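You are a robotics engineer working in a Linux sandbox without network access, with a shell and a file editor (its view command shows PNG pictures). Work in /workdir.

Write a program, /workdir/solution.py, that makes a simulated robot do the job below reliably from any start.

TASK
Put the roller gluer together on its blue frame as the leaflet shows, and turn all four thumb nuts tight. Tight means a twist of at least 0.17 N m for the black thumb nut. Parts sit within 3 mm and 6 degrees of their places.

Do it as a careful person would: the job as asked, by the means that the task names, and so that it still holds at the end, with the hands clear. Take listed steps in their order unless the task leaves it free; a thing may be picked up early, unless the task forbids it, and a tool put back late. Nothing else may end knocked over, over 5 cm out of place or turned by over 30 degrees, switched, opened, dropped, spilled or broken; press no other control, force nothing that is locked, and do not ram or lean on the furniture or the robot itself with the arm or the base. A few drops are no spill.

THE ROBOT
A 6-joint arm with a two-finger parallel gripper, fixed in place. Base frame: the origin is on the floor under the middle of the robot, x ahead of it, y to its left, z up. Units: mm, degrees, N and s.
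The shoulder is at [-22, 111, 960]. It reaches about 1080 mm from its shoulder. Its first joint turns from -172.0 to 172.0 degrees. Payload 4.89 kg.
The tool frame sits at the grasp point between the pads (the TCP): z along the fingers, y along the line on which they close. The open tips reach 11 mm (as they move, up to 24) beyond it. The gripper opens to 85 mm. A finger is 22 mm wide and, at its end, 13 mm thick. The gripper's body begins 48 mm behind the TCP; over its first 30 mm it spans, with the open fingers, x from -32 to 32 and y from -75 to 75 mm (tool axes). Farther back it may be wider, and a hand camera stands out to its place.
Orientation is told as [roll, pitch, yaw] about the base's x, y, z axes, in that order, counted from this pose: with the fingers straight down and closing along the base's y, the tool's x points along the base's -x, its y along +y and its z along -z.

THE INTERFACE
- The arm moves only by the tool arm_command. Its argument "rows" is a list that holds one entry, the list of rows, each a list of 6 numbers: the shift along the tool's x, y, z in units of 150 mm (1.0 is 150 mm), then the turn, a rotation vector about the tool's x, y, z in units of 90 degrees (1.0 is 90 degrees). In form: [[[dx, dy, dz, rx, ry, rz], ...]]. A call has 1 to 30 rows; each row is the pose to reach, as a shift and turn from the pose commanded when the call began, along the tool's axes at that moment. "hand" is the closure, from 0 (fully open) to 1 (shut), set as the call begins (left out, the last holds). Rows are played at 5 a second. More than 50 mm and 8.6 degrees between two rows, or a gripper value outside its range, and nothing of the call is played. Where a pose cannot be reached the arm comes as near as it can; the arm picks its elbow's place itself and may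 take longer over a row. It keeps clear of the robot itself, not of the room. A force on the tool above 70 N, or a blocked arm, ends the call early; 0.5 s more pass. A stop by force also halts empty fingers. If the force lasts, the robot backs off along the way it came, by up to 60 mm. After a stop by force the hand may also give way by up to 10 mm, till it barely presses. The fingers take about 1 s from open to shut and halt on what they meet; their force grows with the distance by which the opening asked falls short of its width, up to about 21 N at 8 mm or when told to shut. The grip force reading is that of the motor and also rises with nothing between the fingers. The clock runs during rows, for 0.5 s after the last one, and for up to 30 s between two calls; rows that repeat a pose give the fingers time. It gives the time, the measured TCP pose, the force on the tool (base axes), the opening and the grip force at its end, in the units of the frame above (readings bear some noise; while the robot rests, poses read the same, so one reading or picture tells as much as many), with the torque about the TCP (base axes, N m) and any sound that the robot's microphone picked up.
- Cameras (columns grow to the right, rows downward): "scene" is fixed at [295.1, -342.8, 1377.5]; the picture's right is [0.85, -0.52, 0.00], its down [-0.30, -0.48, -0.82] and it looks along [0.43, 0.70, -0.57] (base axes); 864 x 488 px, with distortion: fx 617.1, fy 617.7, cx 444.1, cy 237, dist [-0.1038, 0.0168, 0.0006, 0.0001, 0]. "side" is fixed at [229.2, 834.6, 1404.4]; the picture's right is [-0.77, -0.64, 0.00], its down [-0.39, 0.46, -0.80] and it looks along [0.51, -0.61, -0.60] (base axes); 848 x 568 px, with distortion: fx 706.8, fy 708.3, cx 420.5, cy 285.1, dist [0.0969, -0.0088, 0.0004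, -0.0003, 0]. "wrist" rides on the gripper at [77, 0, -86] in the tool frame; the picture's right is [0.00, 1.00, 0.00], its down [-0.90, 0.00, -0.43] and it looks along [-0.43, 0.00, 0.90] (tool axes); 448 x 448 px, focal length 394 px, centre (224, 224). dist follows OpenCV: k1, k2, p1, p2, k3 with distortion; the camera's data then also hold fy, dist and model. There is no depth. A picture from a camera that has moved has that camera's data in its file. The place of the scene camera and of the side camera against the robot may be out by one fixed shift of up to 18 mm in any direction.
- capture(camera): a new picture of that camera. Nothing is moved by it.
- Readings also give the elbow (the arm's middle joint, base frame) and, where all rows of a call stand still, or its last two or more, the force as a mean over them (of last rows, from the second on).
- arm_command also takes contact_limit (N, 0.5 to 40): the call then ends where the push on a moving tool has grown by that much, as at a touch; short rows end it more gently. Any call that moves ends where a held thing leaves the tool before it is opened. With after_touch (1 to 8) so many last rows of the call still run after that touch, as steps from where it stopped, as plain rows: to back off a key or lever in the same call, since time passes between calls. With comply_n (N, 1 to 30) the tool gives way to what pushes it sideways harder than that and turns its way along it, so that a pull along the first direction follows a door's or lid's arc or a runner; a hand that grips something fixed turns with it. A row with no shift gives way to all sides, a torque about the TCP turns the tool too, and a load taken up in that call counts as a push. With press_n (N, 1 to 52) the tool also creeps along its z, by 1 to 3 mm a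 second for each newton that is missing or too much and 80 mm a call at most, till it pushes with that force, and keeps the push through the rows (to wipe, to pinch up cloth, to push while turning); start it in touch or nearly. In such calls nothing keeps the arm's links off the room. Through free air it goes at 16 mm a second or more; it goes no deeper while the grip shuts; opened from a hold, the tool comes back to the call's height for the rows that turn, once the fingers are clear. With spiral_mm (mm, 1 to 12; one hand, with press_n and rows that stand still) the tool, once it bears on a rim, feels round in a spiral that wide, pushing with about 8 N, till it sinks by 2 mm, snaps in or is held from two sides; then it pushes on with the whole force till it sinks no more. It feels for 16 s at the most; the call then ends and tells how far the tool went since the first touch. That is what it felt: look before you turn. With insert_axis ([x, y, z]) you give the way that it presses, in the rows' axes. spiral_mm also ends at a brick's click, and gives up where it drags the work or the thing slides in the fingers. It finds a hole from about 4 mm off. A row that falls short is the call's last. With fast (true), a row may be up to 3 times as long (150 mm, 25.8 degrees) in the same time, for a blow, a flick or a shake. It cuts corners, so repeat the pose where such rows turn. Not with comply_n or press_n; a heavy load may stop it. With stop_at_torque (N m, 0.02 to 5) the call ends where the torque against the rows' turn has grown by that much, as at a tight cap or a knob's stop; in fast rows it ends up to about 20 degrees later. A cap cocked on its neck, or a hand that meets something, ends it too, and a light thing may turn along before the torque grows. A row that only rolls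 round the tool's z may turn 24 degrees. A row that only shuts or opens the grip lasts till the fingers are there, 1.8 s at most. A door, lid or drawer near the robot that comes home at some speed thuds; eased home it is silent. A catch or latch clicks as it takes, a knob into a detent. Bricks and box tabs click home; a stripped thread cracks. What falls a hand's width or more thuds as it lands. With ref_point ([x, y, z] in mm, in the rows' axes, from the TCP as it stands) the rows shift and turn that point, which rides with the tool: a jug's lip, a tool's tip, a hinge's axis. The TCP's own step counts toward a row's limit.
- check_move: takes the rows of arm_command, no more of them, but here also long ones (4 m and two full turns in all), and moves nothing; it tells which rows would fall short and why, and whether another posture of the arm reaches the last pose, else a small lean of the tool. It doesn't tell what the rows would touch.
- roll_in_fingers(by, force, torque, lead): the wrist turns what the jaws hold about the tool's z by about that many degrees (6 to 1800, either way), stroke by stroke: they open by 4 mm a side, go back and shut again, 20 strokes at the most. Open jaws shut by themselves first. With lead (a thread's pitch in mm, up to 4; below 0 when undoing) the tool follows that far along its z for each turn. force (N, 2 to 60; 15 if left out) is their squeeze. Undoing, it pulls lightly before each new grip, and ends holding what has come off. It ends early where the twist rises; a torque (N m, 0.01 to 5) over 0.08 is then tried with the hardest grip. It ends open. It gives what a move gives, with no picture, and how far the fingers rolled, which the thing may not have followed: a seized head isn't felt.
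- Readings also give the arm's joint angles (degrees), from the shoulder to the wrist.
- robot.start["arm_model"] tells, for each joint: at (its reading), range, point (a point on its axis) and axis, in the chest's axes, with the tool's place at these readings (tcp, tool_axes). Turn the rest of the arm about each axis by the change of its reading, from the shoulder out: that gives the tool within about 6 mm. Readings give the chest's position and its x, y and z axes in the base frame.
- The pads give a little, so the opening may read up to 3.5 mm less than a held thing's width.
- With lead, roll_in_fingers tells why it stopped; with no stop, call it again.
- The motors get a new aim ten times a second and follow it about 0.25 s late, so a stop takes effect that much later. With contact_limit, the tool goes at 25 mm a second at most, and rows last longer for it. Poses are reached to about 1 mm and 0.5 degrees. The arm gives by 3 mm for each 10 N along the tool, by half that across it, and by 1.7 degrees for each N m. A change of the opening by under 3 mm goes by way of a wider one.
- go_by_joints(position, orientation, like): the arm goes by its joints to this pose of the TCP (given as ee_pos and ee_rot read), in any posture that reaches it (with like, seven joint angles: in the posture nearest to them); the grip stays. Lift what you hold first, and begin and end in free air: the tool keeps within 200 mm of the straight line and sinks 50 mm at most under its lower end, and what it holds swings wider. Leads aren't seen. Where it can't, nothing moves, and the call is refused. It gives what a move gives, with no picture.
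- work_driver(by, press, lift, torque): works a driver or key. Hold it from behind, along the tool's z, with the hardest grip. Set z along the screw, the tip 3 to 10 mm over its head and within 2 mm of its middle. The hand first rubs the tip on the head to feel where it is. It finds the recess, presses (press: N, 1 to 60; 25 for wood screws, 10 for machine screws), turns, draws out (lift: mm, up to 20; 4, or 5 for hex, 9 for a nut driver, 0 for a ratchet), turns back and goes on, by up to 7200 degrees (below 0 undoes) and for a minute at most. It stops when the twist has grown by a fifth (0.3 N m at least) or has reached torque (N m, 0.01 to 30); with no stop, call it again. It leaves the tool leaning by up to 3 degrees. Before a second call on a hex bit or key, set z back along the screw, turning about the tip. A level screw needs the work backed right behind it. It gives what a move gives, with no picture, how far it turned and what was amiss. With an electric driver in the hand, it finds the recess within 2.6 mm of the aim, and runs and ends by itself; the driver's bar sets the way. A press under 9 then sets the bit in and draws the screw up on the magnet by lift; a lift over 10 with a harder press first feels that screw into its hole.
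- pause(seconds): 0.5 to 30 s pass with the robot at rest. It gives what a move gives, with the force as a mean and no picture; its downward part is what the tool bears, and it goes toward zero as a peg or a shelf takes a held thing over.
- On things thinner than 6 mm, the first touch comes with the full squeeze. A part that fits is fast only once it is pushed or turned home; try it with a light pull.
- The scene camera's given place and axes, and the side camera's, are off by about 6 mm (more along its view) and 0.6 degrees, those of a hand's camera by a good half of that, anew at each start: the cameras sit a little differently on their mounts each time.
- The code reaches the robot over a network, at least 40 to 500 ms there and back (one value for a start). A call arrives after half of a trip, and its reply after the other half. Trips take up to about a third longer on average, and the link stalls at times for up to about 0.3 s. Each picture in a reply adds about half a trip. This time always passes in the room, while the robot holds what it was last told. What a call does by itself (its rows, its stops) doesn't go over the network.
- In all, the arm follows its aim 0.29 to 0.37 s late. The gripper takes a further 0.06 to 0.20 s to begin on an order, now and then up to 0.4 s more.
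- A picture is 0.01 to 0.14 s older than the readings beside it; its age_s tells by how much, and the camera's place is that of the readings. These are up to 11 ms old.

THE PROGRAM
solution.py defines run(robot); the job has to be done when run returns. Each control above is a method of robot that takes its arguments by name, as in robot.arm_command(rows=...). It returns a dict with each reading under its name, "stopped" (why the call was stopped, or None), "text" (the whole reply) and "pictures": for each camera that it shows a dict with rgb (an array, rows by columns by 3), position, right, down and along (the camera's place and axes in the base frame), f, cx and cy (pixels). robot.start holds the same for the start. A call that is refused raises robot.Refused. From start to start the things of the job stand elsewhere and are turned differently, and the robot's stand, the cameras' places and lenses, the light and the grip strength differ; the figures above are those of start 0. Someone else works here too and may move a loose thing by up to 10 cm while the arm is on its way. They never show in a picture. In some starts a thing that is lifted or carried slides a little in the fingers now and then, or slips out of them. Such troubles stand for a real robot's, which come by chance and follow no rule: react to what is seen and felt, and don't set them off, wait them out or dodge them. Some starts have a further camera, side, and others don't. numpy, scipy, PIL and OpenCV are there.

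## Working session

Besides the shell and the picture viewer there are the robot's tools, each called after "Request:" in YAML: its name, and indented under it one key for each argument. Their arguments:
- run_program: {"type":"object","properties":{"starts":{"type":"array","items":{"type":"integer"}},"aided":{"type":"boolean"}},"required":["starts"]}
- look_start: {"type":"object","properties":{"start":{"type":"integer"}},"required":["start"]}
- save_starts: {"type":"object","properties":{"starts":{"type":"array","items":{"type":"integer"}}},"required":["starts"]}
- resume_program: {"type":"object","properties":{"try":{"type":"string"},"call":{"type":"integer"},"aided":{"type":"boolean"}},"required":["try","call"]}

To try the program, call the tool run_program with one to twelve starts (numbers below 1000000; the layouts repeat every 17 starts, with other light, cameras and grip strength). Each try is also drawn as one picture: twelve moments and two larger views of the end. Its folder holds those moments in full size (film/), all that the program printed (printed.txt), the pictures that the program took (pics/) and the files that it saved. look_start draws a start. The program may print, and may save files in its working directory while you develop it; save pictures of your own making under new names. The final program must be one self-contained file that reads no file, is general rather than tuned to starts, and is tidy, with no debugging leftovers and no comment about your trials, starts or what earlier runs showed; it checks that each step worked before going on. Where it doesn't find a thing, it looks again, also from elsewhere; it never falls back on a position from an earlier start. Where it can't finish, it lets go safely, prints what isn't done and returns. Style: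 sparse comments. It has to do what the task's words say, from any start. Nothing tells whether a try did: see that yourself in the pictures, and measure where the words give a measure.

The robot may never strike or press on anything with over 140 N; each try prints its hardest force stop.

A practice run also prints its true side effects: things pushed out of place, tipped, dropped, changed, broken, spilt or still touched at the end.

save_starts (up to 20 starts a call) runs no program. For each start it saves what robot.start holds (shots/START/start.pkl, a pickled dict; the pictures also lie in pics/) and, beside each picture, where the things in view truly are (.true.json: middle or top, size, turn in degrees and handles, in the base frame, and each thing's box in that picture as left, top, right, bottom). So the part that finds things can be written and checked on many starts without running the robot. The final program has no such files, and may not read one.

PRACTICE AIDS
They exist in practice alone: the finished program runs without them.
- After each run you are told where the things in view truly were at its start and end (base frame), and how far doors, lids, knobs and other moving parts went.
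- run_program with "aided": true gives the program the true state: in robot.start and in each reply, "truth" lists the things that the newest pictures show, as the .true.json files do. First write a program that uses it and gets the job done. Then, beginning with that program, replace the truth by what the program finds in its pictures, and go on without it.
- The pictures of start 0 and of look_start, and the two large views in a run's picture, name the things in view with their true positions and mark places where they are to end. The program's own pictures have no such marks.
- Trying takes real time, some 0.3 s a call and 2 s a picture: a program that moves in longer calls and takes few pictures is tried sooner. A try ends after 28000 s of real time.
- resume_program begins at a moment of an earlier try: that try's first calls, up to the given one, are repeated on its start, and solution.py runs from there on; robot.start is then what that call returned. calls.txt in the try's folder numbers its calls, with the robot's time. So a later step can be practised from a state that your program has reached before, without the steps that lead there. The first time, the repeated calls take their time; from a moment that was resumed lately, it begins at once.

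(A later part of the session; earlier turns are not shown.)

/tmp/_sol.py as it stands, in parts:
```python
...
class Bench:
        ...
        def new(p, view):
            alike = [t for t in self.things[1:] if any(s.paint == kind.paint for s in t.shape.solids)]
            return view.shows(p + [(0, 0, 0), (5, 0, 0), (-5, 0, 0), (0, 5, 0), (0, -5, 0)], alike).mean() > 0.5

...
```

View /workdir/m_a.png

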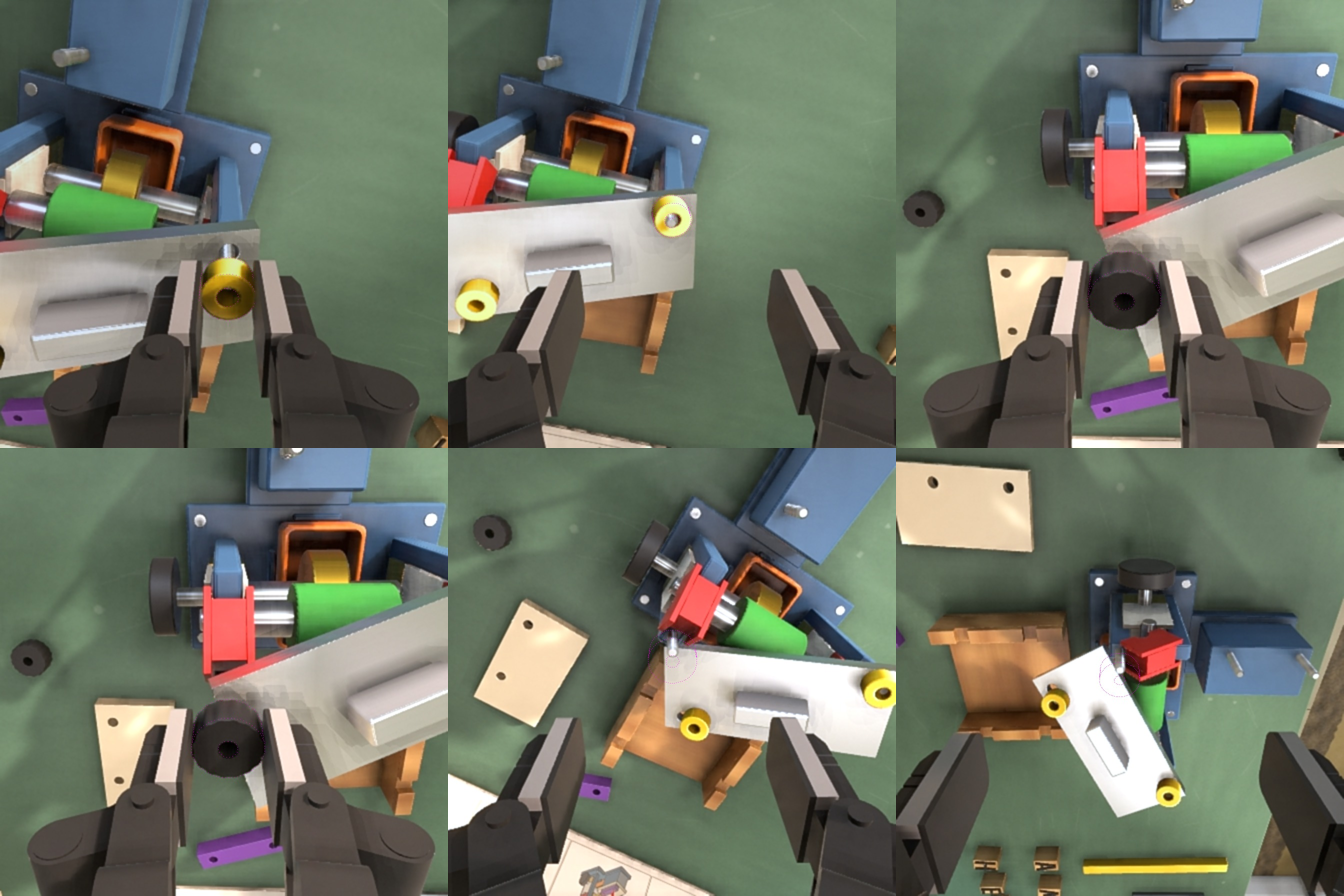

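```bash
cd /workdir && grep -n -E '^\[(20[5-9]|21[0-9]) ' runs/037_start380/log.txt | cut -c1-300; sed -n '205,220p' runs/037_start380/calls.txt | cut -c1-260; python - <<'E'
from PIL import Image
ims=[Image.open(f'/workdir/runs/037_start380/o{n:03d}.jpg').resize((448,448)) for n in (47,48,55,56,57,58)]
W=Image.new('RGB',(448*3,448*2))
for i,im in enumerate(ims): W.paste(im,(448*(i%3),448*(i//3)))
W.save('/workdir/m_a.png')
E
cat src/f_plan.py; cat src/c_arm.py
```

```text
220:[208 821s]    follow [55] yellow rubber buffer True (0.84 0.91 0.91 sh0.9) d [ 0.07  0.11 -1.82] [-2.4  0.3  0. ]
221:[208 821s] ACCEPT 11 yellow rubber buffer [ 0.08 -0.58 -0.25]
222:[208 821s] take <yellow rubber buffer [97.5  2.3  5. ]> <plan c89 w18/31 G[12.  0. 23.] t10 ASIDE> <step yellow rubber buffer [-52.  -19.5 120. ]> .
223:[210 849s]    follow [56] yellow rubber buffer True (0.86 0.98 0.90 sh1.0) d [ 0.09 -0.01 -0.  ] [ 0. -0.  0.]
224:[210 849s] close_in .
225:[211 851s]       play True to [109.66   1.86  27.67] err [ 0.34  0.14 -0.14] 0.22 f [ 0.2 -0.4 -0.5]
226:[211 851s]   = close_in True
227:[212 853s]   = take <plan c89 w18/31 G[12.  0. 23.] t10 ASIDE>
228:[212 853s] lay_down
229:[215 877s]       play False to [125.87 -64.37  19.83] err [-0.51 -0.75 11.82] 0.12 f [-0.5  0.3  0.5]
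230:[216 879s] take <yellow rubber buffer [127.5 -52.7   5. ]> <plan c12 w18/31 G[ 0.  0. 22.] t0> <step yellow rubber buffer [-52.  -19.5 120. ]> .
231:[219 885s]    follow [57] yellow rubber buffer True (0.07 0.25 0.55 sh1.0) (0.88 0.98 0.86 sh1.0) d [-2.78 -6.22  0.  ] [-0.   0.  -3.3]
205 542.4 s arm_command
206 543.7 s arm_command
207 546.4 s arm_command
208 546.6 s capture
209 564.3 s arm_command
210 564.5 s capture
211 569.0 s arm_command
212 570.8 s arm_command
213 577.1 s arm_command
214 582.8 s arm_command
215 585.1 s arm_command
216 586.6 s arm_command
217 588.4 s arm_command
218 593.9 s arm_command
219 594.1 s capture
220 595.6 s arm_command


# ---------------------------------------------------------------- planning

# A grasp is the tool's pose in the part's axes: G as it comes, H once the jaws have pulled the part square.
Grasp = collections.namedtuple("Grasp", "cost G H width span")
Plan = collections.namedtuple("Plan", "cost G H width opening direct")
Seat = collections.namedtuple("Seat", "cost place above")
REGRASP, RELEASE, TALLEST_PART = 40, 4, 42
GRIP_DEPTHS, GRIP_OFFSETS = (3, 5, 6.5, 8, 9.5, 11, 14, 18, 24), (0, -4, 4, -8, 8, -14, 14, -22, 22, -32, 32)
ARM_RADIUS = 54
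UNDERSIDE = np.array([(x, y, -math.sqrt(ARM_RADIUS ** 2 - x * x - y * y))
                      for x in range(-48, 49, 8) for y in range(-48, 49, 8) if math.hypot(x, y) < ARM_RADIUS - 3])


def tilt(T):
    return np.degrees(np.arccos(np.clip(-T[..., 2, 2], -1, 1)))


def raised(T, by):
    return shifted(T, by * Z)


def square_grasps(middle, closing, width, half, pitch):
    """Grasps on one pair of faces, each with the patch that it touches; a broad hold near the middle is cheapest."""
    patch = np.stack(np.meshgrid(*(np.linspace(-h, h, 1 + int(2 * h)) for h in half)), -1).reshape(-1, 3)
    for degrees in range(0, 360, pitch):
        z = turn(closing, degrees) @ (-Z if closing is not Z else X)
        x = cross(closing, z)
        across, along = patch @ x, patch @ z
        for depth, aside in itertools.product(GRIP_DEPTHS, GRIP_OFFSETS):
            tip = along.min() + depth
            touch = (np.abs(across - aside) < 9.5) & (along < tip - 0.9)
            if not touch.any() or tip > along.max() + 14:
                continue
            bite, breadth = tip - along[touch].min(), max(np.ptp(across[touch]), np.ptp(along[touch]))
            cost = 0.4 * abs(aside) + 0.1 * abs(depth - 12) + max(np.abs(across[touch] - aside).min() - 4, 0) ** 2
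            cost += 0.2 * max(11 - bite, 0) ** 2 + 0.4 * max(9 - breadth, 0) ** 2
            G = pose(middle + aside * x + (tip - tip_reach(width)) * z, np.column_stack([x, closing, z]))
            if breadth > 3:
                yield Grasp(cost, G, G, width, width), patch[touch] + middle, degrees


def skewed(grasp, touched):
    """Ways to come at a grasp askew, for what is too far off to be taken squarely."""
    cost, H, _, width, _ = grasp
    hub = touched.mean(0)
    if width < 6:
        hub[2] = touched[:, 2].max()
        outward = H[:3, 1] * np.sign(H[:3, 1] @ hub)
        for a in (20, 25, 30, 35):
            R = turn(cross(Z, outward), a)
            G = shifted(pose(R=R) @ shifted(H, -hub), hub + 9 * R @ outward)
            yield Grasp(cost + 15 + a / 2, G, raised(H, -9 * math.tan(math.radians(a))), width, 21)
    elif width < 50 and -0.75 < H[2, 2] < -0.45:
        for a in (-30, -15, 15, 30):
            G = shifted(flat(0, 0, 0, a) @ shifted(H, -hub), hub)
            yield Grasp(cost + 15 + abs(a), G, H, width, width + 0.6 * abs(a))


@functools.lru_cache(None)
def grasps(kind):
    """All grasps on a kind of part, as columns."""
    found, flip = [], flat(0, 0, 0, 180)
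    spins = [np.eye(4)] if kind.spin is None else [pose(R=turn(kind.spin, a)) for a in range(-90, 90, 15)]
    for rank, (middle, closing, width, half) in enumerate(kind.grips):
        pitch = 360 if closing is kind.spin else 10 if kind.spin is X or width < 6 else 5
        for grasp, touched, degrees in square_grasps(middle, closing, width, half, pitch):
            options, skewable = ([grasp], degrees % 15 == 0) if width >= 6 else ([], grasp.G[2, 2] < -0.8)
            if skewable and kind.spin is None and np.ptp(touched, axis=0).max() > 9:
                options += skewed(grasp, touched)
            found += [g._replace(cost=g.cost + 6 * min(rank, 2), G=S @ g.G @ F, H=S @ g.H @ F)
                      for g in options for S in spins for F in (np.eye(4), flip)]
    return Grasp(*(np.array(column) for column in zip(*found)))


@functools.lru_cache(None)
def equals(kind):
    """The turns that leave the part looking the same."""
    spins = [np.eye(3)] if kind.spin is None else [turn(kind.spin, a) for a in range(0, 360, 15)]
    return np.array([pose(R=S @ R) for R in kind.same for S in spins])


def hand_corners(T, width):
    """The outer corners of the pads, the camera and the links, for one pose of the tool or for many."""
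    x, y, z, p = np.moveaxis(T[..., :3, :], -1, 0)
    width = np.asarray(width)[..., None]
    corners = [(11 * i, j * (width / 2 + 7), tip_reach(width)) for i in (-1, 1) for j in (-1, 1)]
    corners += [(96, 0, -81), (-53, 0, -84), (0, 75, -62), (0, -75, -62)]
    return np.array([p + a * x + b * y + c * z for a, b, c in corners])


def stances(kind, G, width):
    """The ways to stand a part on the bench, and what each costs if it is held so; upright is cheapest."""
    turns = np.array([rest @ half @ S[:3, :3] for rest in kind.rests for S in equals(kind)
                      for half in (np.eye(3), turn(Z, 180))[:1 + (abs(rest[2, 2]) < 0.9)]])
    up = turns[:, 2].T
    wrong = np.array([min(angle(R[2], S[2, :3]) for S in equals(kind)) for R in turns])
    lean = np.degrees(np.arccos(np.clip(-G[..., :3, 2] @ up, -1, 1)))
    drop = np.maximum((kind.shape.skin @ up).min(0) - (hand_corners(G, width) @ up).min(0) + 1, 0)
    return turns, np.where(lean < 63, wrong + 0.3 * lean + 30 * np.abs(G[..., :3, 1] @ up) + drop ** 2, np.inf)


@functools.lru_cache(None)
def prospects(kind):
    """For each grasp, the tool's least lean over the part's place, and the cost of standing it on the bench instead."""
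    _, _, G, width, _ = grasps(kind)
    batches = np.array_split(np.arange(len(G)), len(G) // 1000 + 1)
    lean = [tilt(equals(kind)[::1 if kind.spin is not Z else 24, None] @ G[i]).min(0) for i in batches]
    return np.concatenate(lean), np.concatenate([stances(kind, G[i], width[i])[1].min(1) for i in batches])


def steepest(kind):
    return 8 if kind is NUT else 32


class Space:
    """Room for the arm among these things. Plans keep a margin that a hold, once taken, may use up."""

    def __init__(self, arm, bench, things, lenient=False):
        self.arm, self.bench, self.give, self.heights = arm, bench, 2.2 * lenient, bench.heights(things)
        self.snug, self.easy = grown(self.heights, 1 if lenient else 2), grown(self.heights, 6)

    def room(self):
        """For each coarse cell, how far the free bench reaches round it."""
        return COARSE * ndimage.distance_transform_edt(self.bench.bare & (self.easy[::COARSE, ::COARSE] == 0))

    def overlap(self, grid, T, points):
        p = apply(T, points)
        return (lookup(grid, p) - p[:, 2]).max()

    def arm_overlap(self, T):
        p = self.arm.bones(T)[:, None] + UNDERSIDE
        return (lookup(self.easy, p) - p[..., 2]).max()

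    def cost(self, T, width, opening):
        """What it costs to hold something this wide at T and to open that far there; inf where there is no room."""
        hand = hand_shape(round(opening)).skin + (0, 0, tip_reach(width) - tip_reach(opening))
        if not self.arm.reaches(T) or self.overlap(self.snug, T, hand) > self.give - 1.2:
            return np.inf
        arm_overlap = self.arm_overlap(T)
        if arm_overlap > 2 * self.give:
            return np.inf
        tight = 4 * (self.overlap(self.easy, T, hand) > -1.2) + max(arm_overlap + 15, 0)
        return tight + max(30 - self.arm.slack(T), 0) / 4 + (self.arm.roll(T) / 110) ** 2

    def seat(self, step, G, width):
        """How best to put in a part that is held so: the part's pose, and how far above that it has to be let go."""
        places = step.goal @ equals(step.kind)
        best, opening = None, min(width + RELEASE, 85)
        for lean, place in sorted(zip(tilt(places @ G), places), key=lambda item: item[0]):
            if lean > steepest(step.kind) + self.give or best and best.cost < 0.6 * lean:
                break
            T = place @ G
            above = max(self.overlap(self.snug, T, hand_shape(round(opening)).skin) + 2, 0) if step.slide else 0
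            if above <= step.slide + self.give and self.arm.slack(raised(T, step.entry + HOVER)) > 3:
                cost = 0.6 * lean + 0.2 * above + self.cost(raised(T, above), width, opening)
                if cost < (best.cost if best else np.inf):
                    best = Seat(cost, place, above)
        return best

    def pick(self, thing, step=None, site=None):
        """The best way to take hold of a thing, for this step at this site, or else just to move it."""
        kind = thing.kind
        flaws, G, H, widths, spans = grasps(kind)
        lean, stand = prospects(kind)
        tools = thing.T @ G
        costs = flaws + 0.25 * tilt(tools) + 20 * np.abs(tools[:, 2, 1])
        for T in thing.shunned:
            alike = (np.abs(tools[:, :3, 1] @ T[:3, 1]) > 0.95) & (tools[:, :3, 2] @ T[:3, 2] > 0.97)
            costs = costs + 20 * alike * np.exp(-(((tools - T)[:, :3, 3] / (25, 25, 6)) ** 2).sum(1))
        aside = stand + REGRASP * bool(step)
        direct = (lean < steepest(kind)) & bool(step)
        least = costs + np.where(direct, np.minimum(0.6 * lean + 2 * flaws, aside), aside)
        corners = hand_corners(tools, spans)
        free = (tilt(tools) < 63) & np.isfinite(least) & (lookup(self.snug, corners) < corners[..., 2] - 1).all(0)
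        best = None
        for i in sorted(np.flatnonzero(free), key=least.item):
            bound = best.cost - 1 if best else np.inf
            if least[i] >= bound:
                break
            openings = np.minimum(spans[i] + np.array([13, 7]), 85)
            room, opening = min((self.cost(tools[i], spans[i], w) + 3 * k, w) for k, w in enumerate(openings))
            if least[i] + room < bound:
                seat = direct[i] and site.seat(step, H[i], widths[i])
                cost = costs[i] + room + min(seat.cost + 2 * flaws[i] if seat else np.inf, aside[i])
                if cost < bound:
                    best = Plan(cost, G[i], H[i], widths[i], opening, cost < costs[i] + room + aside[i])
        return best

    def drag(self, thing):
        """The shut hand's pose with a fingertip behind a part, or else on it, and the stroke that draws it out."""
        hand, body, middle = hand_shape(1).skin, apply(thing.T, thing.shape.skin), thing.T[:3, 3]
        top, room, options = body[body[:, 2] > body[:, 2].max() - 1], self.room(), []
        for bearing, length in itertools.product(range(0, 360, 15), (40, 20)):
            way = turn(Z, bearing) @ X
            path = body + np.arange(5, length + 6, 5)[:, None, None] * way
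            if (lookup(self.heights, path) > path[..., 2] + 1.5).mean(1).max() > 0.03:
                continue
            then = self.pick(Thing(thing.shape, shifted(thing.T, length * way), thing.kind))
            clear = min(lookup(room, middle + length * way, COARSE), 35)
            gain = 0.3 * clear + 0.2 * length - 0.5 * (min(then.cost, 60) if then else 80)
            rear = top[np.linalg.norm((top - middle + 30 * way)[:, :2], axis=1).argmin()]
            for aside, lean, roll in itertools.product((0, 20, -20, 45, -45, 90, -90), (10, 25, 40, 52), range(8)):
                R = turn(Z, bearing + aside) @ turn(Y, lean) @ turn(Z, 45 * roll) @ DOWN
                points = hand @ R.T
                tip = points[points[:, 2] < points[:, 2].min() + 0.5].mean(0)
                cost = 0.1 * abs(lean - 25) + 0.1 * abs(aside) + 2 * (roll % 2) - gain
                options += [(cost, pose(rear - tip - 3 * way - 2 * Z, R), length * way),
                            (cost + 20, pose(rear - tip + 2.5 * way, R), length * way)]
        for _, T, stroke in sorted(options, key=lambda option: option[0]):
            if all(self.cost(shifted(T, t * stroke - Z), 1, 1) < 15 for t in np.linspace(0, 1, 9)):
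                return T, stroke
        return None

    def route(self, A, B, points):
        """The way from A to B as three stretches: straight up, across over what stands between, and straight down."""
        roomy = np.maximum(grown(self.easy, 6), TALLEST_PART)
        across = [A] + self.arm.line(A, B, 12)
        z = [T[2, 3] + max(self.overlap(roomy, T, points) + 10, self.arm_overlap(T), 0) for T in across]
        z = ndimage.maximum_filter1d(z, 3, mode="nearest") if len(z) > 3 else np.full(len(z), max(z))
        z = np.minimum(np.maximum.accumulate(z), np.maximum.accumulate(z[::-1])[::-1])
        across = [raised(T, height - T[2, 3]) for T, height in zip(across, z)]
        stretches = self.arm.line(A, across[0], 10), across, self.arm.line(across[-1], B, 10)
        return [[self.arm.within_reach(T) for T in stretch] for stretch in stretches]


# ---------------------------------------------------------------- the arm

UPPER_ARM, FOREARM, SIDE_OFFSET, WRIST_LINK, HAND_LENGTH = 425.0, 392.0, 134.0, 100.0, 242.0
TIGHTENING_TORQUE, ENOUGH_TORQUE, THREAD_PITCH = 0.25, 0.195, 1.0


def closure(width):
    return float(np.clip(1 - width / 85, 0, 1))


class Arm:
    """Poses are told in the working axes, into which origin takes the base frame."""

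    def __init__(self, robot):
        self.robot, start = robot, robot.start
        self.origin, self.mount, self.offsets, self.view = flat(0, 0, -BENCH), GIVEN_MOUNT.copy(), [], None
        first_joint = np.array(start["arm_model"]["point"][0]) @ np.array(start["chest axes"])
        self.shoulder = apply(self.origin, start["chest position"] + first_joint)
        self.barred = []
        self.note(start)

    def note(self, reply):
        R = Rotation.from_euler("xyz", reply["ee_rot"], degrees=True).as_matrix() @ DOWN
        self.reading = pose(reply["ee_pos"], R)
        self.width, self.force = reply["grip_width"], self.origin[:3, :3] @ reply["contact_force"]
        self.stopped, self.text = reply.get("stopped"), reply["text"]
        if "robot's body" in self.text:
            self.barred.append(self.links(self.tool[:3, 3], self.tool[:3, 2])[2] @ self.origin[:3, :3])

    @property
    def tool(self):
        return self.origin @ shifted(self.reading, np.median(self.offsets, 0) if self.offsets else 0)

    @property
    def downward(self):
        return [float(v) for v in -self.tool[2, :3]]

    def rebase(self, F):
        self.origin, self.shoulder = inv(F) @ self.origin, apply(inv(F), self.shoulder)

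    def look(self):
        view = View(self.robot.capture(camera="wrist")["pictures"]["wrist"], self.origin, self.mount, self.width)
        self.offsets.append((inv(self.origin) @ view.tool - self.reading)[:3, 3])
        self.view = view
        return view

    def would_show(self, T, points, others):
        view = copy.copy(self.view)
        view.tool = T
        return view.shows(points, others, border=12).mean()

    def links(self, p, z):
        """For a TCP and tool axis: the arm plane's normal, the last link's direction, and the forearm's end."""
        wrist = p - HAND_LENGTH * z - self.shoulder
        bearing = math.atan2(wrist[1], wrist[0]) - math.asin(SIDE_OFFSET / max(norm(wrist[:2]), SIDE_OFFSET))
        side = np.array([-math.sin(bearing), math.cos(bearing), 0])
        out = unit(cross(z, side))
        return side, out, wrist - WRIST_LINK * out - SIDE_OFFSET * side

    def roll(self, T):
        out = self.links(T[:3, 3], T[:3, 2])[1]
        return math.degrees(math.atan2(T[:3, 0] @ cross(out, T[:3, 2]), -T[:3, 0] @ out))

    def rolled(self, p, z, roll):
        out = self.links(p, z)[1]
        x = turn(z, roll) @ -out
        return pose(p, np.column_stack([x, cross(z, x), z]))

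    def slack(self, T):
        return UPPER_ARM + FOREARM - norm(self.links(T[:3, 3], T[:3, 2])[2])

    def reaches(self, T, spare=1.5):
        side, _, end = self.links(T[:3, 3], T[:3, 2])
        clear_of_stand = end @ cross(side, Z) > (170 if end[2] > -70 else 300)
        return (norm(end) < UPPER_ARM + FOREARM - spare and clear_of_stand and T[2, 2] < -0.3
                and abs(self.roll(T)) < 165 and all(norm(end - p @ self.origin[:3, :3].T) > 60 for p in self.barred))

    def within_reach(self, T):
        return shifted(T, 1.15 * max(1.5 - self.slack(T), 0) * unit((self.shoulder - T[:3, 3]) * (1, 1, 0)))

    def bones(self, T):
        """Points along the middle of the forearm and wrist."""
        side, out, end = self.links(T[:3, 3], T[:3, 2])
        length = min(norm(end), UPPER_ARM + FOREARM)
        ahead = (UPPER_ARM ** 2 - FOREARM ** 2 + length ** 2) / (2 * length)
        elbow = unit(end) * ahead + cross(unit(end), side) * math.sqrt(max(UPPER_ARM ** 2 - ahead ** 2, 0))
        knee = end + SIDE_OFFSET * side
        return self.shoulder + np.concatenate([np.linspace(elbow, end, 13)[5:-1], np.linspace(end - 25 * side, knee, 6),
                                               np.linspace(knee - 10 * out, knee + WRIST_LINK * out, 4)])

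    def line(self, A, B, step, swing=7.0):
        """Poses from A to B on a straight line, rolling the way that the last joint allows."""
        r0, r1 = self.roll(A), self.roll(B)
        if gap(A, B)[1] < 3:
            r1 = r0 + (r1 - r0 + 180) % 360 - 180
        n = max(1, math.ceil(max(norm(B[:3, 3] - A[:3, 3]) / step, gap(A, B)[1] / swing, abs(r1 - r0) / swing)))
        while True:
            poses = [self.rolled(A[:3, 3] + (B - A)[:3, 3] * t, unit(A[:3, 2] + (B - A)[:3, 2] * t), r0 + (r1 - r0) * t)
                     for t in np.arange(1, n + 1) / n]
            if all(gap(a, b)[1] < 8.2 for a, b in zip([A] + poses, poses)) or n > 150:
                return poses
            n += 1 + n // 5

    def play(self, poses, **options):
        """Runs through the poses; False if something ended that early."""
        origin = self.tool
        for i in range(0, len(poses), 30):
            steps = [inv(origin) @ T for T in poses[i:i + 30]]
            rows = [[float(v) for v in np.r_[D[:3, 3] / 150, rotvec(D[:3, :3]) / 90]] for D in steps]
            self.note(self.robot.arm_command(rows=[rows], **options))
            if self.stopped or "out of reach" in self.text:
                return False
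            origin = poses[i + len(rows) - 1]
        return True

    def rows(self, path, step):
        """Poses about this far apart along a path."""
        rows, last, before = [], self.tool, self.tool
        for corner in path:
            for T in self.line(before, corner, step / 3, 2.7):
                if gap(last, T)[0] > step or gap(last, T)[1] > 8:
                    rows, last = rows + [before], before
                before = T
            before = corner
        return rows + path[-1:]

    def move(self, T, step=30.0, rest=1, **options):
        return self.play(self.line(self.tool, T, step) + [T] * rest, **options)

    def twist(self, degrees):
        """Screws a nut down; True once it is tight."""
        self.note(self.robot.roll_in_fingers(by=degrees, torque=TIGHTENING_TORQUE, lead=THREAD_PITCH))
        slipped = re.search(r"at about ([\d.]+) N m", self.text)
        return "rose to the torque" in self.text or bool(slipped) and float(slipped[1]) > ENOUGH_TORQUE

    def feel(self, press, radius):
        """Presses straight down and circles until what is held sinks in."""
        still = [[0.0] * 6] * 2
        self.note(self.robot.arm_command(rows=[still], press_n=press, spiral_mm=radius, insert_axis=self.downward))

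    def grip(self, width):
        self.play([self.tool] * 2, hand=closure(width))
```

View /workdir/m_a.png

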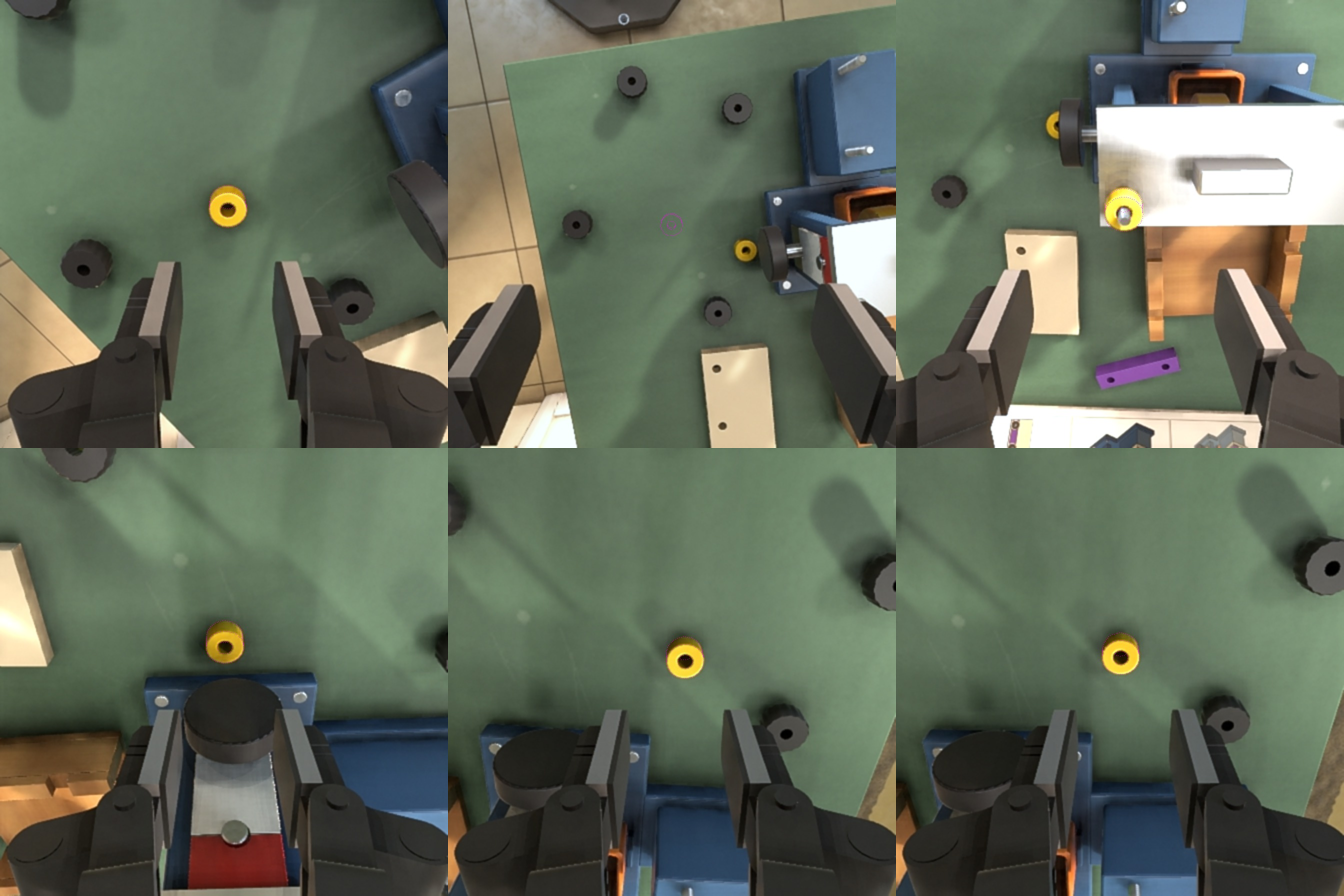

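```bash
cd /workdir && cp solution.py sol_037_dev.py && cat > solution.py <<'E'
def run(robot):
    s = robot.start
    print({k: s[k] for k in s if k not in ("pictures", "arm_model", "text", "truth")})
    print(s["text"])
    for c in ("scene", "side"):
        try:
            r = robot.capture(camera=c)
            for t in r.get("truth", []):
                if any(w in str(t) for w in ("bridge", "top bearing", "press")):
                    print(c, t)
        except Exception as e:
            print(e)
E
sed -n 1,183p src/b_model.py
```

```text
# ---------------------------------------------------------------- the kit

BENCH = 740.0
POST_STUDS = ((52, 19.5), (-52, -19.5))
FEED_STUDS = ((26, -68), (26, -123))


def frame_shape():
    solids = [Box((0, 0, 5.15), (147.2, 88.2, 10.3), "blue"), Box((10.3, -89.7, 5.15), (58.3, 95.2, 10.3), "blue"),
              Box((11, -92.85, 31.8), (45.3, 79.2, 53.5), "blue")]
    for i in (-1, 1):
        solids += [Box((52 * i, 0, 14.3), (11.6, 30, 18.6), "blue"),
                   Box((24.8 * i, 0, 10.8), (2.1, 38.3, 11.7), "blue"),
                   Box((0, 37.8 * i, 10.8), (28.2, 2.1, 11.7), "blue")]
        for j in (-1, 1):
            solids += [Box((52 * i, 19.5 * j, 55.1), (10.8, 12.7, 100.3), "blue"),
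                       Cyl((67 * i, 36 * j, 11), 2, 6.8, 3, "pale")]
    solids += [Cyl((x, y, 114.65), 2, 5.85, 29.3, "pale") for x, y in POST_STUDS]
    solids += [Cyl((x, y, 68.3), 2, 5.85, 36.6, "pale") for x, y in FEED_STUDS]
    return Shape(solids, step=3.0)


def cradle_shape():
    walls = [Box((52 * i, 0, 18.5), (12, 109, 37), "wood") for i in (-1, 1)]
    return Shape([Box((0, 0, 2.8), (116, 109, 5.6), "wood"), *walls],
                 [Box((52 * i, 28 * j, 34), (12.02, 12.4, 6.02)) for i in (-1, 1) for j in (-1, 1)], step=3.0)


def bearing_shape(height, paint, notches):
    flanges = [Box((8.1 * i, 0, 0), (3, 34, height), paint) for i in (-1, 1)]
    cuts = [cut for k in notches for cut in (Cyl((0, 0, height / 2 * k), 0, 10.4, 19.22),
                                             Box((0, 0, (height / 2 + 0.49) * k), (19.22, 10.4, 1)))]
    return Shape([Box((0, 0, 0), (13.2, 24, height), paint), *flanges], cuts, step=1.5)


def roller_shape(diameter, length, paint, handwheel):
    solids = [Cyl((0, 0, 0), 0, diameter, length, paint), Cyl((0, 0, 0), 0, 16, 82, "pale")]
    if handwheel:
        return Shape(solids + [Cyl((9, 0, 0), 0, 10, 144, "pale"), Cyl((84, 0, 0), 0, 41.6, 11.4, "black")])
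    return Shape(solids + [Cyl((0, 0, 0), 0, 10, 126, "pale")])


def pan_shape():
    walls = [Box((20.5 * i, 0, 0), (2.4, 69.8, 24), "orange") for i in (-1, 1)]
    ends = [Box((0, 33.6 * i, 0), (43.4, 2.6, 24), "orange") for i in (-1, 1)]
    return Shape([Box((0, 0, -10.6), (41.4, 67.8, 2.8), "orange"), *walls, *ends])


def holes(places, diameter, depth, z=0):
    return [Cyl((x, y, z), 2, diameter, depth + 0.02) for x, y in places]


def tip_reach(width):
    """How far the finger tips stand beyond the TCP."""
    return np.sqrt(57.15 ** 2 - (np.minimum(width, 86) / 2 - 4.9) ** 2) - 32.5


@functools.lru_cache(None)
def hand_shape(width, whole=True):
    tip, y = tip_reach(width), width / 2
    solids = []
    for i in (-1, 1):
        solids += [Box((0, i * (y + 3.3), tip - 19), (22, 6.6, 38)), Box((0, i * (y + 10), tip - 23), (15, 7, 46)),
                   Box((0, i * (y + 17), tip - 52), (27, 28, 19)), Box((0, i * (y + 7), tip - 48), (39, 13, 18))]
    if whole:
        for i in (-1, 1):
            solids += [Box((0, i * (y + 6.5), tip - 8), (22, 13, 16)),
                       Box((0, i * (y + 31.5), tip - 0.2 * width - 46), (13, 14, 40)),
                       Box((0, i * (min(y, 34) + 25), -50), (27, 38, 30)), Box((0, i * 56, -79), (27, 38, 34))]
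        solids += [Box((0, 0, -66), (40, 2 * max(y + 8, 38), 36)), Cyl((0, 0, -66), 2, 64, 36),
                   Cyl((0, 0, -163), 2, 78, 158), Box((79.5, 0, -101.5), (33, 26, 41)),
                   Box((-42, 0, -101.5), (22, 40, 35))]
    return Shape(solids, step=10.0)


class Kind:
    """A sort of part.

    grips: (middle, closing axis, width, half size of the patch that the pads can bear on)
    same: axes about which a half turn changes nothing
    rests: the turns by which it can lie other than upright
    spin: the axis of a round part
    """

    def __init__(self, name, count, shape, grips, same, rests, spin=None):
        self.name, self.count, self.shape, self.grips, self.spin = name, count, shape, grips, spin
        self.paint = shape.solids[0].paint
        self.same = [np.eye(3)] + [turn(axis, 180) for axis in same]
        self.rests = [np.eye(3)] + [turn(axis, degrees) for axis, degrees in rests]
        body = shape.solids[0].skin(4.0) if spin is X else shape.skin
        self.radius = math.sqrt(np.ptp(body[:, 0]) * np.ptp(body[:, 1]) / math.pi)

    def resting(self, R, x, y):
        return pose((x, y, -(self.shape.skin @ R[2]).min()), R)


def bearing(name, height, paint, notches):
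    grips = [((0, 0, 0), X, 19.2, (0, 17, height / 2)), ((0, 0, 0), Y, 34, (9.6, 0, height / 2))]
    both = len(notches) == 2
    return Kind(name, 2, bearing_shape(height, paint, notches), grips, [Z, X, Y] if both else [Z],
                [(X, 90), (Y, 90)] + ([] if both else [(X, 180)]))


def roller(name, diameter, length, paint, handwheel):
    grips = [((0, 0, 0), Y, diameter, (length / 2, 0, 0)),
             ((0, 0, diameter / 4 + 4), X, length, (0, 8, diameter / 4 - 4.5))]
    grips += [((x, 0, 0), Y, 16, (8, 0, 0)) for x in (length / 2 + 14, -length / 2 - 14)]
    return Kind(name, 1, roller_shape(diameter, length, paint, handwheel), grips, [] if handwheel else [Z], [], spin=X)


FRAME, CRADLE = frame_shape(), cradle_shape()
LOWER = bearing("brass lower bearing", 21, "brass", [1])
MIDDLE = bearing("white middle bearing", 41, "pale", [-1, 1])
TOP = bearing("red top bearing", 21, "red", [-1])
GLUE_ROLLER = roller("brass glue roller", 47.6, 17.4, "brass", True)
PRESS_ROLLER = roller("green press roller", 32, 44, "green", False)
PAN = Kind("orange glue pan", 1, pan_shape(),
           [((0, 0, 0), Y, 70, (22, 0, 12)), ((0, 0, 0), X, 44, (0, 35, 12)),
            *(((20.5 * i, 0, 0), X, 2.6, (0, 32, 12)) for i in (-1, 1)),
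            *(((0, 33.5 * i, 0), Y, 2.6, (19, 0, 12)) for i in (-1, 1))],
           same=[Z], rests=[(X, 180), (Y, 90), (X, 90)])
BRIDGE = Kind("silver bridge plate", 1,
              Shape([Box((0, 0, -9), (128, 58, 8), "pale"), Box((0, 0, 3), (39, 11.6, 20), "pale")],
                    holes(POST_STUDS, 7.6, 8, -9)),
              [((0, 0, 4), Y, 11.6, (19.5, 0, 9)), ((0, 0, -9), Y, 58, (64, 0, 4))],
              same=[Z], rests=[(X, 142), (X, 180), (Y, 90)])
FEED = Kind("cream feed plate", 1,
            Shape([Box((0, 0, 0), (58, 102, 10), "pale")], holes(((17, -36), (17, 19)), 7.5, 10)),
            [((0, 0, 0), X, 58, (0, 51, 5))],
            same=[], rests=[(Y, 180), (X, 90)])
BAR = Kind("purple guide bar", 1,
           Shape([Box((0, 0, 0), (18, 80, 14), "purple")], holes(((0, -27.5), (0, 27.5)), 7.5, 14)),
           [((0, 0, 0), X, 18, (0, 40, 7)), ((0, 0, 0), Z, 14, (9, 40, 0)), ((0, 0, 0), Y, 80, (9, 0, 7))],
           same=[Z, X, Y], rests=[(Y, 90)])
BUFFER = Kind("yellow rubber buffer", 2,
              Shape([Cyl((0, 0, 0), 2, 18, 10, "yellow")], holes([(0, 0)], 7.1, 10), step=1.0),
              [((0, 0, 0), Y, 18, (0, 0, 5))],
              same=[X], rests=[(X, 90)], spin=Z)
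NUT = Kind("black thumb nut", 4,
           Shape([Cyl((0, 0, 2.35), 2, 22.8, 11.2, "black"), Cyl((0, 0, -5), 2, 13.5, 6, "brass")],
                 holes([(0, 0)], 6.1, 16), step=1.0),
           [((0, 0, 2.1), Y, 23.5, (0, 0, 5.9))],
           same=[], rests=[(X, 180), (X, 90)], spin=Z)
KINDS = [PRESS_ROLLER, GLUE_ROLLER, PAN, BAR, TOP, BUFFER, LOWER, BRIDGE, FEED, MIDDLE, NUT]

# The leaflet's steps: the part, its place, how far above that it first meets the frame, and how far it may be
# left to slide down by itself.
Step = collections.namedtuple("Step", "kind goal entry slide", defaults=(0,))
HOVER = 6
STEPS = [Step(PAN, flat(0, 0, 23), 6, 4),
         *(Step(LOWER, flat(x, 0, 34.5), 81.5, 28) for x in (-52, 52)),
         Step(GLUE_ROLLER, flat(0, 0, 45), 66),
         *(Step(MIDDLE, flat(x, 0, 65.5), 60.5) for x in (-52, 52)),
         Step(PRESS_ROLLER, flat(0, 0, 85.2), 25.8),
         *(Step(TOP, flat(x, 0, 96.5), 19.5) for x in (-52, 52)),
         Step(BRIDGE, flat(0, 0, 120), 23),
         *(Step(BUFFER, flat(x, y, 120), 15) for x, y in POST_STUDS),
         *(Step(NUT, flat(x, y, 133), 5) for x, y in POST_STUDS),
         Step(FEED, flat(9, -87, 64), 28.5),
         Step(BAR, flat(26, -95.5, 76), 18.5),
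         *(Step(NUT, flat(x, y, 91), 4.5) for x, y in FEED_STUDS)]


class Thing:
    def __init__(self, shape, T, kind=None):
        self.shape, self.T, self.kind = shape, T, kind
        self.fitted, self.tight, self.moves, self.shunned, self.cached = False, False, 0, [], (None, None)

    def relief(self):
        """The lowest corner of the thing's outline in plan, and its heights from there in cells of 1 mm."""
        if self.cached[0] is not self.T:
            plan = apply(self.T, self.shape.skin)[:, :2]
            lo, hi = np.floor(plan.min(0)).astype(int) - 1, np.ceil(plan.max(0)).astype(int) + 2
            above = np.stack(np.meshgrid(*map(np.arange, lo, hi), [500], indexing="ij"), -1)[:, :, 0]
            depth = self.shape.cast(apply(inv(self.T), above), -self.T[2, :3])[0]
            self.cached = self.T, (lo, np.maximum(500 - depth, 0))
        return self.cached[1]

    def hides(self, eye, p):
        back = inv(self.T)
        return self.shape.hides(apply(back, eye), apply(back, p))
```

Request:
resume_program:
  try: "037_start380"
  call: 213
  aided: true

```text
start 380: the program ran to its end; ended at 572 s after 2 calls; force stops 0; side effects: none; picture: runs/038_start380/film.png
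truly, at the start (base frame, mm): brass lower bearing middle [884.0, 393.0, 750.0], turned -78.0 degrees; brass lower bearing middle [530.0, 286.0, 750.0], turned -36.0 degrees; white middle bearing middle [524.0, 353.0, 760.0], turned -30.0 degrees; white middle bearing middle [686.0, 20.0, 760.0], turned 17.0 degrees; red top bearing middle [617.0, 483.0, 750.0], turned 21.0 degrees; red top bearing middle [596.0, 361.0, 750.0], turned 178.0 degrees; orange glue pan middle [666.0, 342.0, 752.0], turned 24.0 degrees; brass glue roller middle [843.0, 147.0, 766.0], turned 22.0 degrees; green press roller middle [589.0, 69.0, 756.0], turned 86.0 degrees; silver bridge plate middle [787.0, -15.0, 753.0], turned -4.0 degrees; yellow rubber buffer middle [646.0, 49.0, 745.0], turned -4.0 degrees; yellow rubber buffer middle [915.0, 36.0, 745.0], turned -100.0 degrees; cream feed plate middle [815.0, 85.0, 745.0], turned -92.0 degrees; purple guide bar middle [911.0, 168.0, 747.0], turned 18.0 degrees; black thumb nut middle [726.0, 77.0, 748.0], turned -33.0 degrees; black thumb nut middle [634.0, -29.0, 748.0], turned -6.0 degrees
truly, at the end (base frame, mm): brass lower bearing middle [884.0, 393.0, 750.0], turned -78.0 degrees; brass lower bearing middle [547.0, 263.0, 750.0], turned 0.0 degrees; white middle bearing middle [524.0, 353.0, 760.0], turned -30.0 degrees; white middle bearing middle [686.0, 20.0, 760.0], turned 17.0 degrees; red top bearing middle [617.0, 483.0, 750.0], turned 21.0 degrees; red top bearing middle [596.0, 361.0, 750.0], turned 178.0 degrees; orange glue pan middle [674.0, 206.0, 764.0], turned -90.0 degrees; brass glue roller middle [843.0, 147.0, 766.0], turned 22.0 degrees; green press roller middle [589.0, 69.0, 756.0], turned 86.0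 degrees; silver bridge plate middle [787.0, -15.0, 753.0], turned -4.0 degrees; yellow rubber buffer middle [646.0, 49.0, 745.0], turned -4.0 degrees; yellow rubber buffer middle [915.0, 36.0, 745.0], turned -100.0 degrees; cream feed plate middle [815.0, 85.0, 745.0], turned -92.0 degrees; purple guide bar middle [911.0, 168.0, 747.0], turned 18.0 degrees; black thumb nut middle [726.0, 77.0, 748.0], turned -33.0 degrees; black thumb nut middle [634.0, -29.0, 748.0], turned -6.0 degrees
{'stopped': None, 'clock': 570.7, 'ee_pos': [672.4, 92.6, 881.2], 'ee_rot': [-0.6, -10.0, 88.5], 'contact_force': [0.2, 0.2, -1.2], 'ft_torque': [0.0, 0.0, -0.01], 'grip_width': 0.0, 'grasp_force': 18.8, 'joint angles': [-7.9, 24.5, 0.0, 100.8, 124.7, 80.0, -96.4], 'elbow': [233.2, -15.9, 1347.2], "joints allow a turn about the tool's z of": [270.0, -70.0], 'chest position': [0.0, -0.0, 960.1], 'chest axes': [[1.0, 0.0, 0.0], [0.0, 1.0, 0.0], [0.0, 0.0, 1.0]]}
clock: 570.7
ee_pos: [672.4, 92.6, 881.2]
ee_rot: [-0.6, -10.0, 88.5]
contact_force: [0.2, 0.2, -1.2]
ft_torque: [0.0, 0.0, -0.01]
grip_width: 0.0
grasp_force: 18.8
joint angles: [-7.9, 24.5, 0.0, 100.8, 124.7, 80.0, -96.4]
elbow: [233.2, -15.9, 1347.2]
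joints allow a turn about the tool's z of: [270.0, -70.0]
chest position: [0.0, -0.0, 960.1]
chest axes: [[1.0, 0.0, 0.0], [0.0, 1.0, 0.0], [0.0, 0.0, 1.0]]
scene {'name': 'red top bearing', 'centre': [617.0, 483.0, 750.0], 'size': [19.0, 34.0, 21.0], 'yaw': 21.0, 'tilt': 0, 'foot_top_z': [740.0, 761.0]}
scene {'name': 'red top bearing', 'centre': [596.0, 361.0, 750.0], 'size': [19.0, 34.0, 21.0], 'yaw': 178.0, 'tilt': 0, 'foot_top_z': [740.0, 761.0]}
scene {'name': 'green press roller', 'centre': [589.0, 69.0, 756.0], 'size': [126.0, 32.0, 32.0], 'yaw': 86.0, 'tilt': 0, 'foot_top_z': [740.0, 772.0]}
scene {'name': 'silver bridge plate', 'centre': [787.0, -15.0, 753.0], 'size': [128.0, 58.0, 26.0], 'yaw': -4.0, 'tilt': 0, 'foot_top_z': [740.0, 766.0]}
side {'name': 'red top bearing', 'centre': [617.0, 483.0, 750.0], 'size': [19.0, 34.0, 21.0], 'yaw': 21.0, 'tilt': 0, 'foot_top_z': [740.0, 761.0]}
side {'name': 'red top bearing', 'centre': [596.0, 361.0, 750.0], 'size': [19.0, 34.0, 21.0], 'yaw': 178.0, 'tilt': 0, 'foot_top_z': [740.0, 761.0]}
side {'name': 'green press roller', 'centre': [589.0, 69.0, 756.0], 'size': [126.0, 32.0, 32.0], 'yaw': 86.0, 'tilt': 0, 'foot_top_z': [740.0, 772.0]}
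side {'name': 'silver bridge plate', 'centre': [787.0, -15.0, 753.0], 'size': [128.0, 58.0, 26.0], 'yaw': -4.0, 'tilt': 0, 'foot_top_z': [740.0, 766.0]}
```

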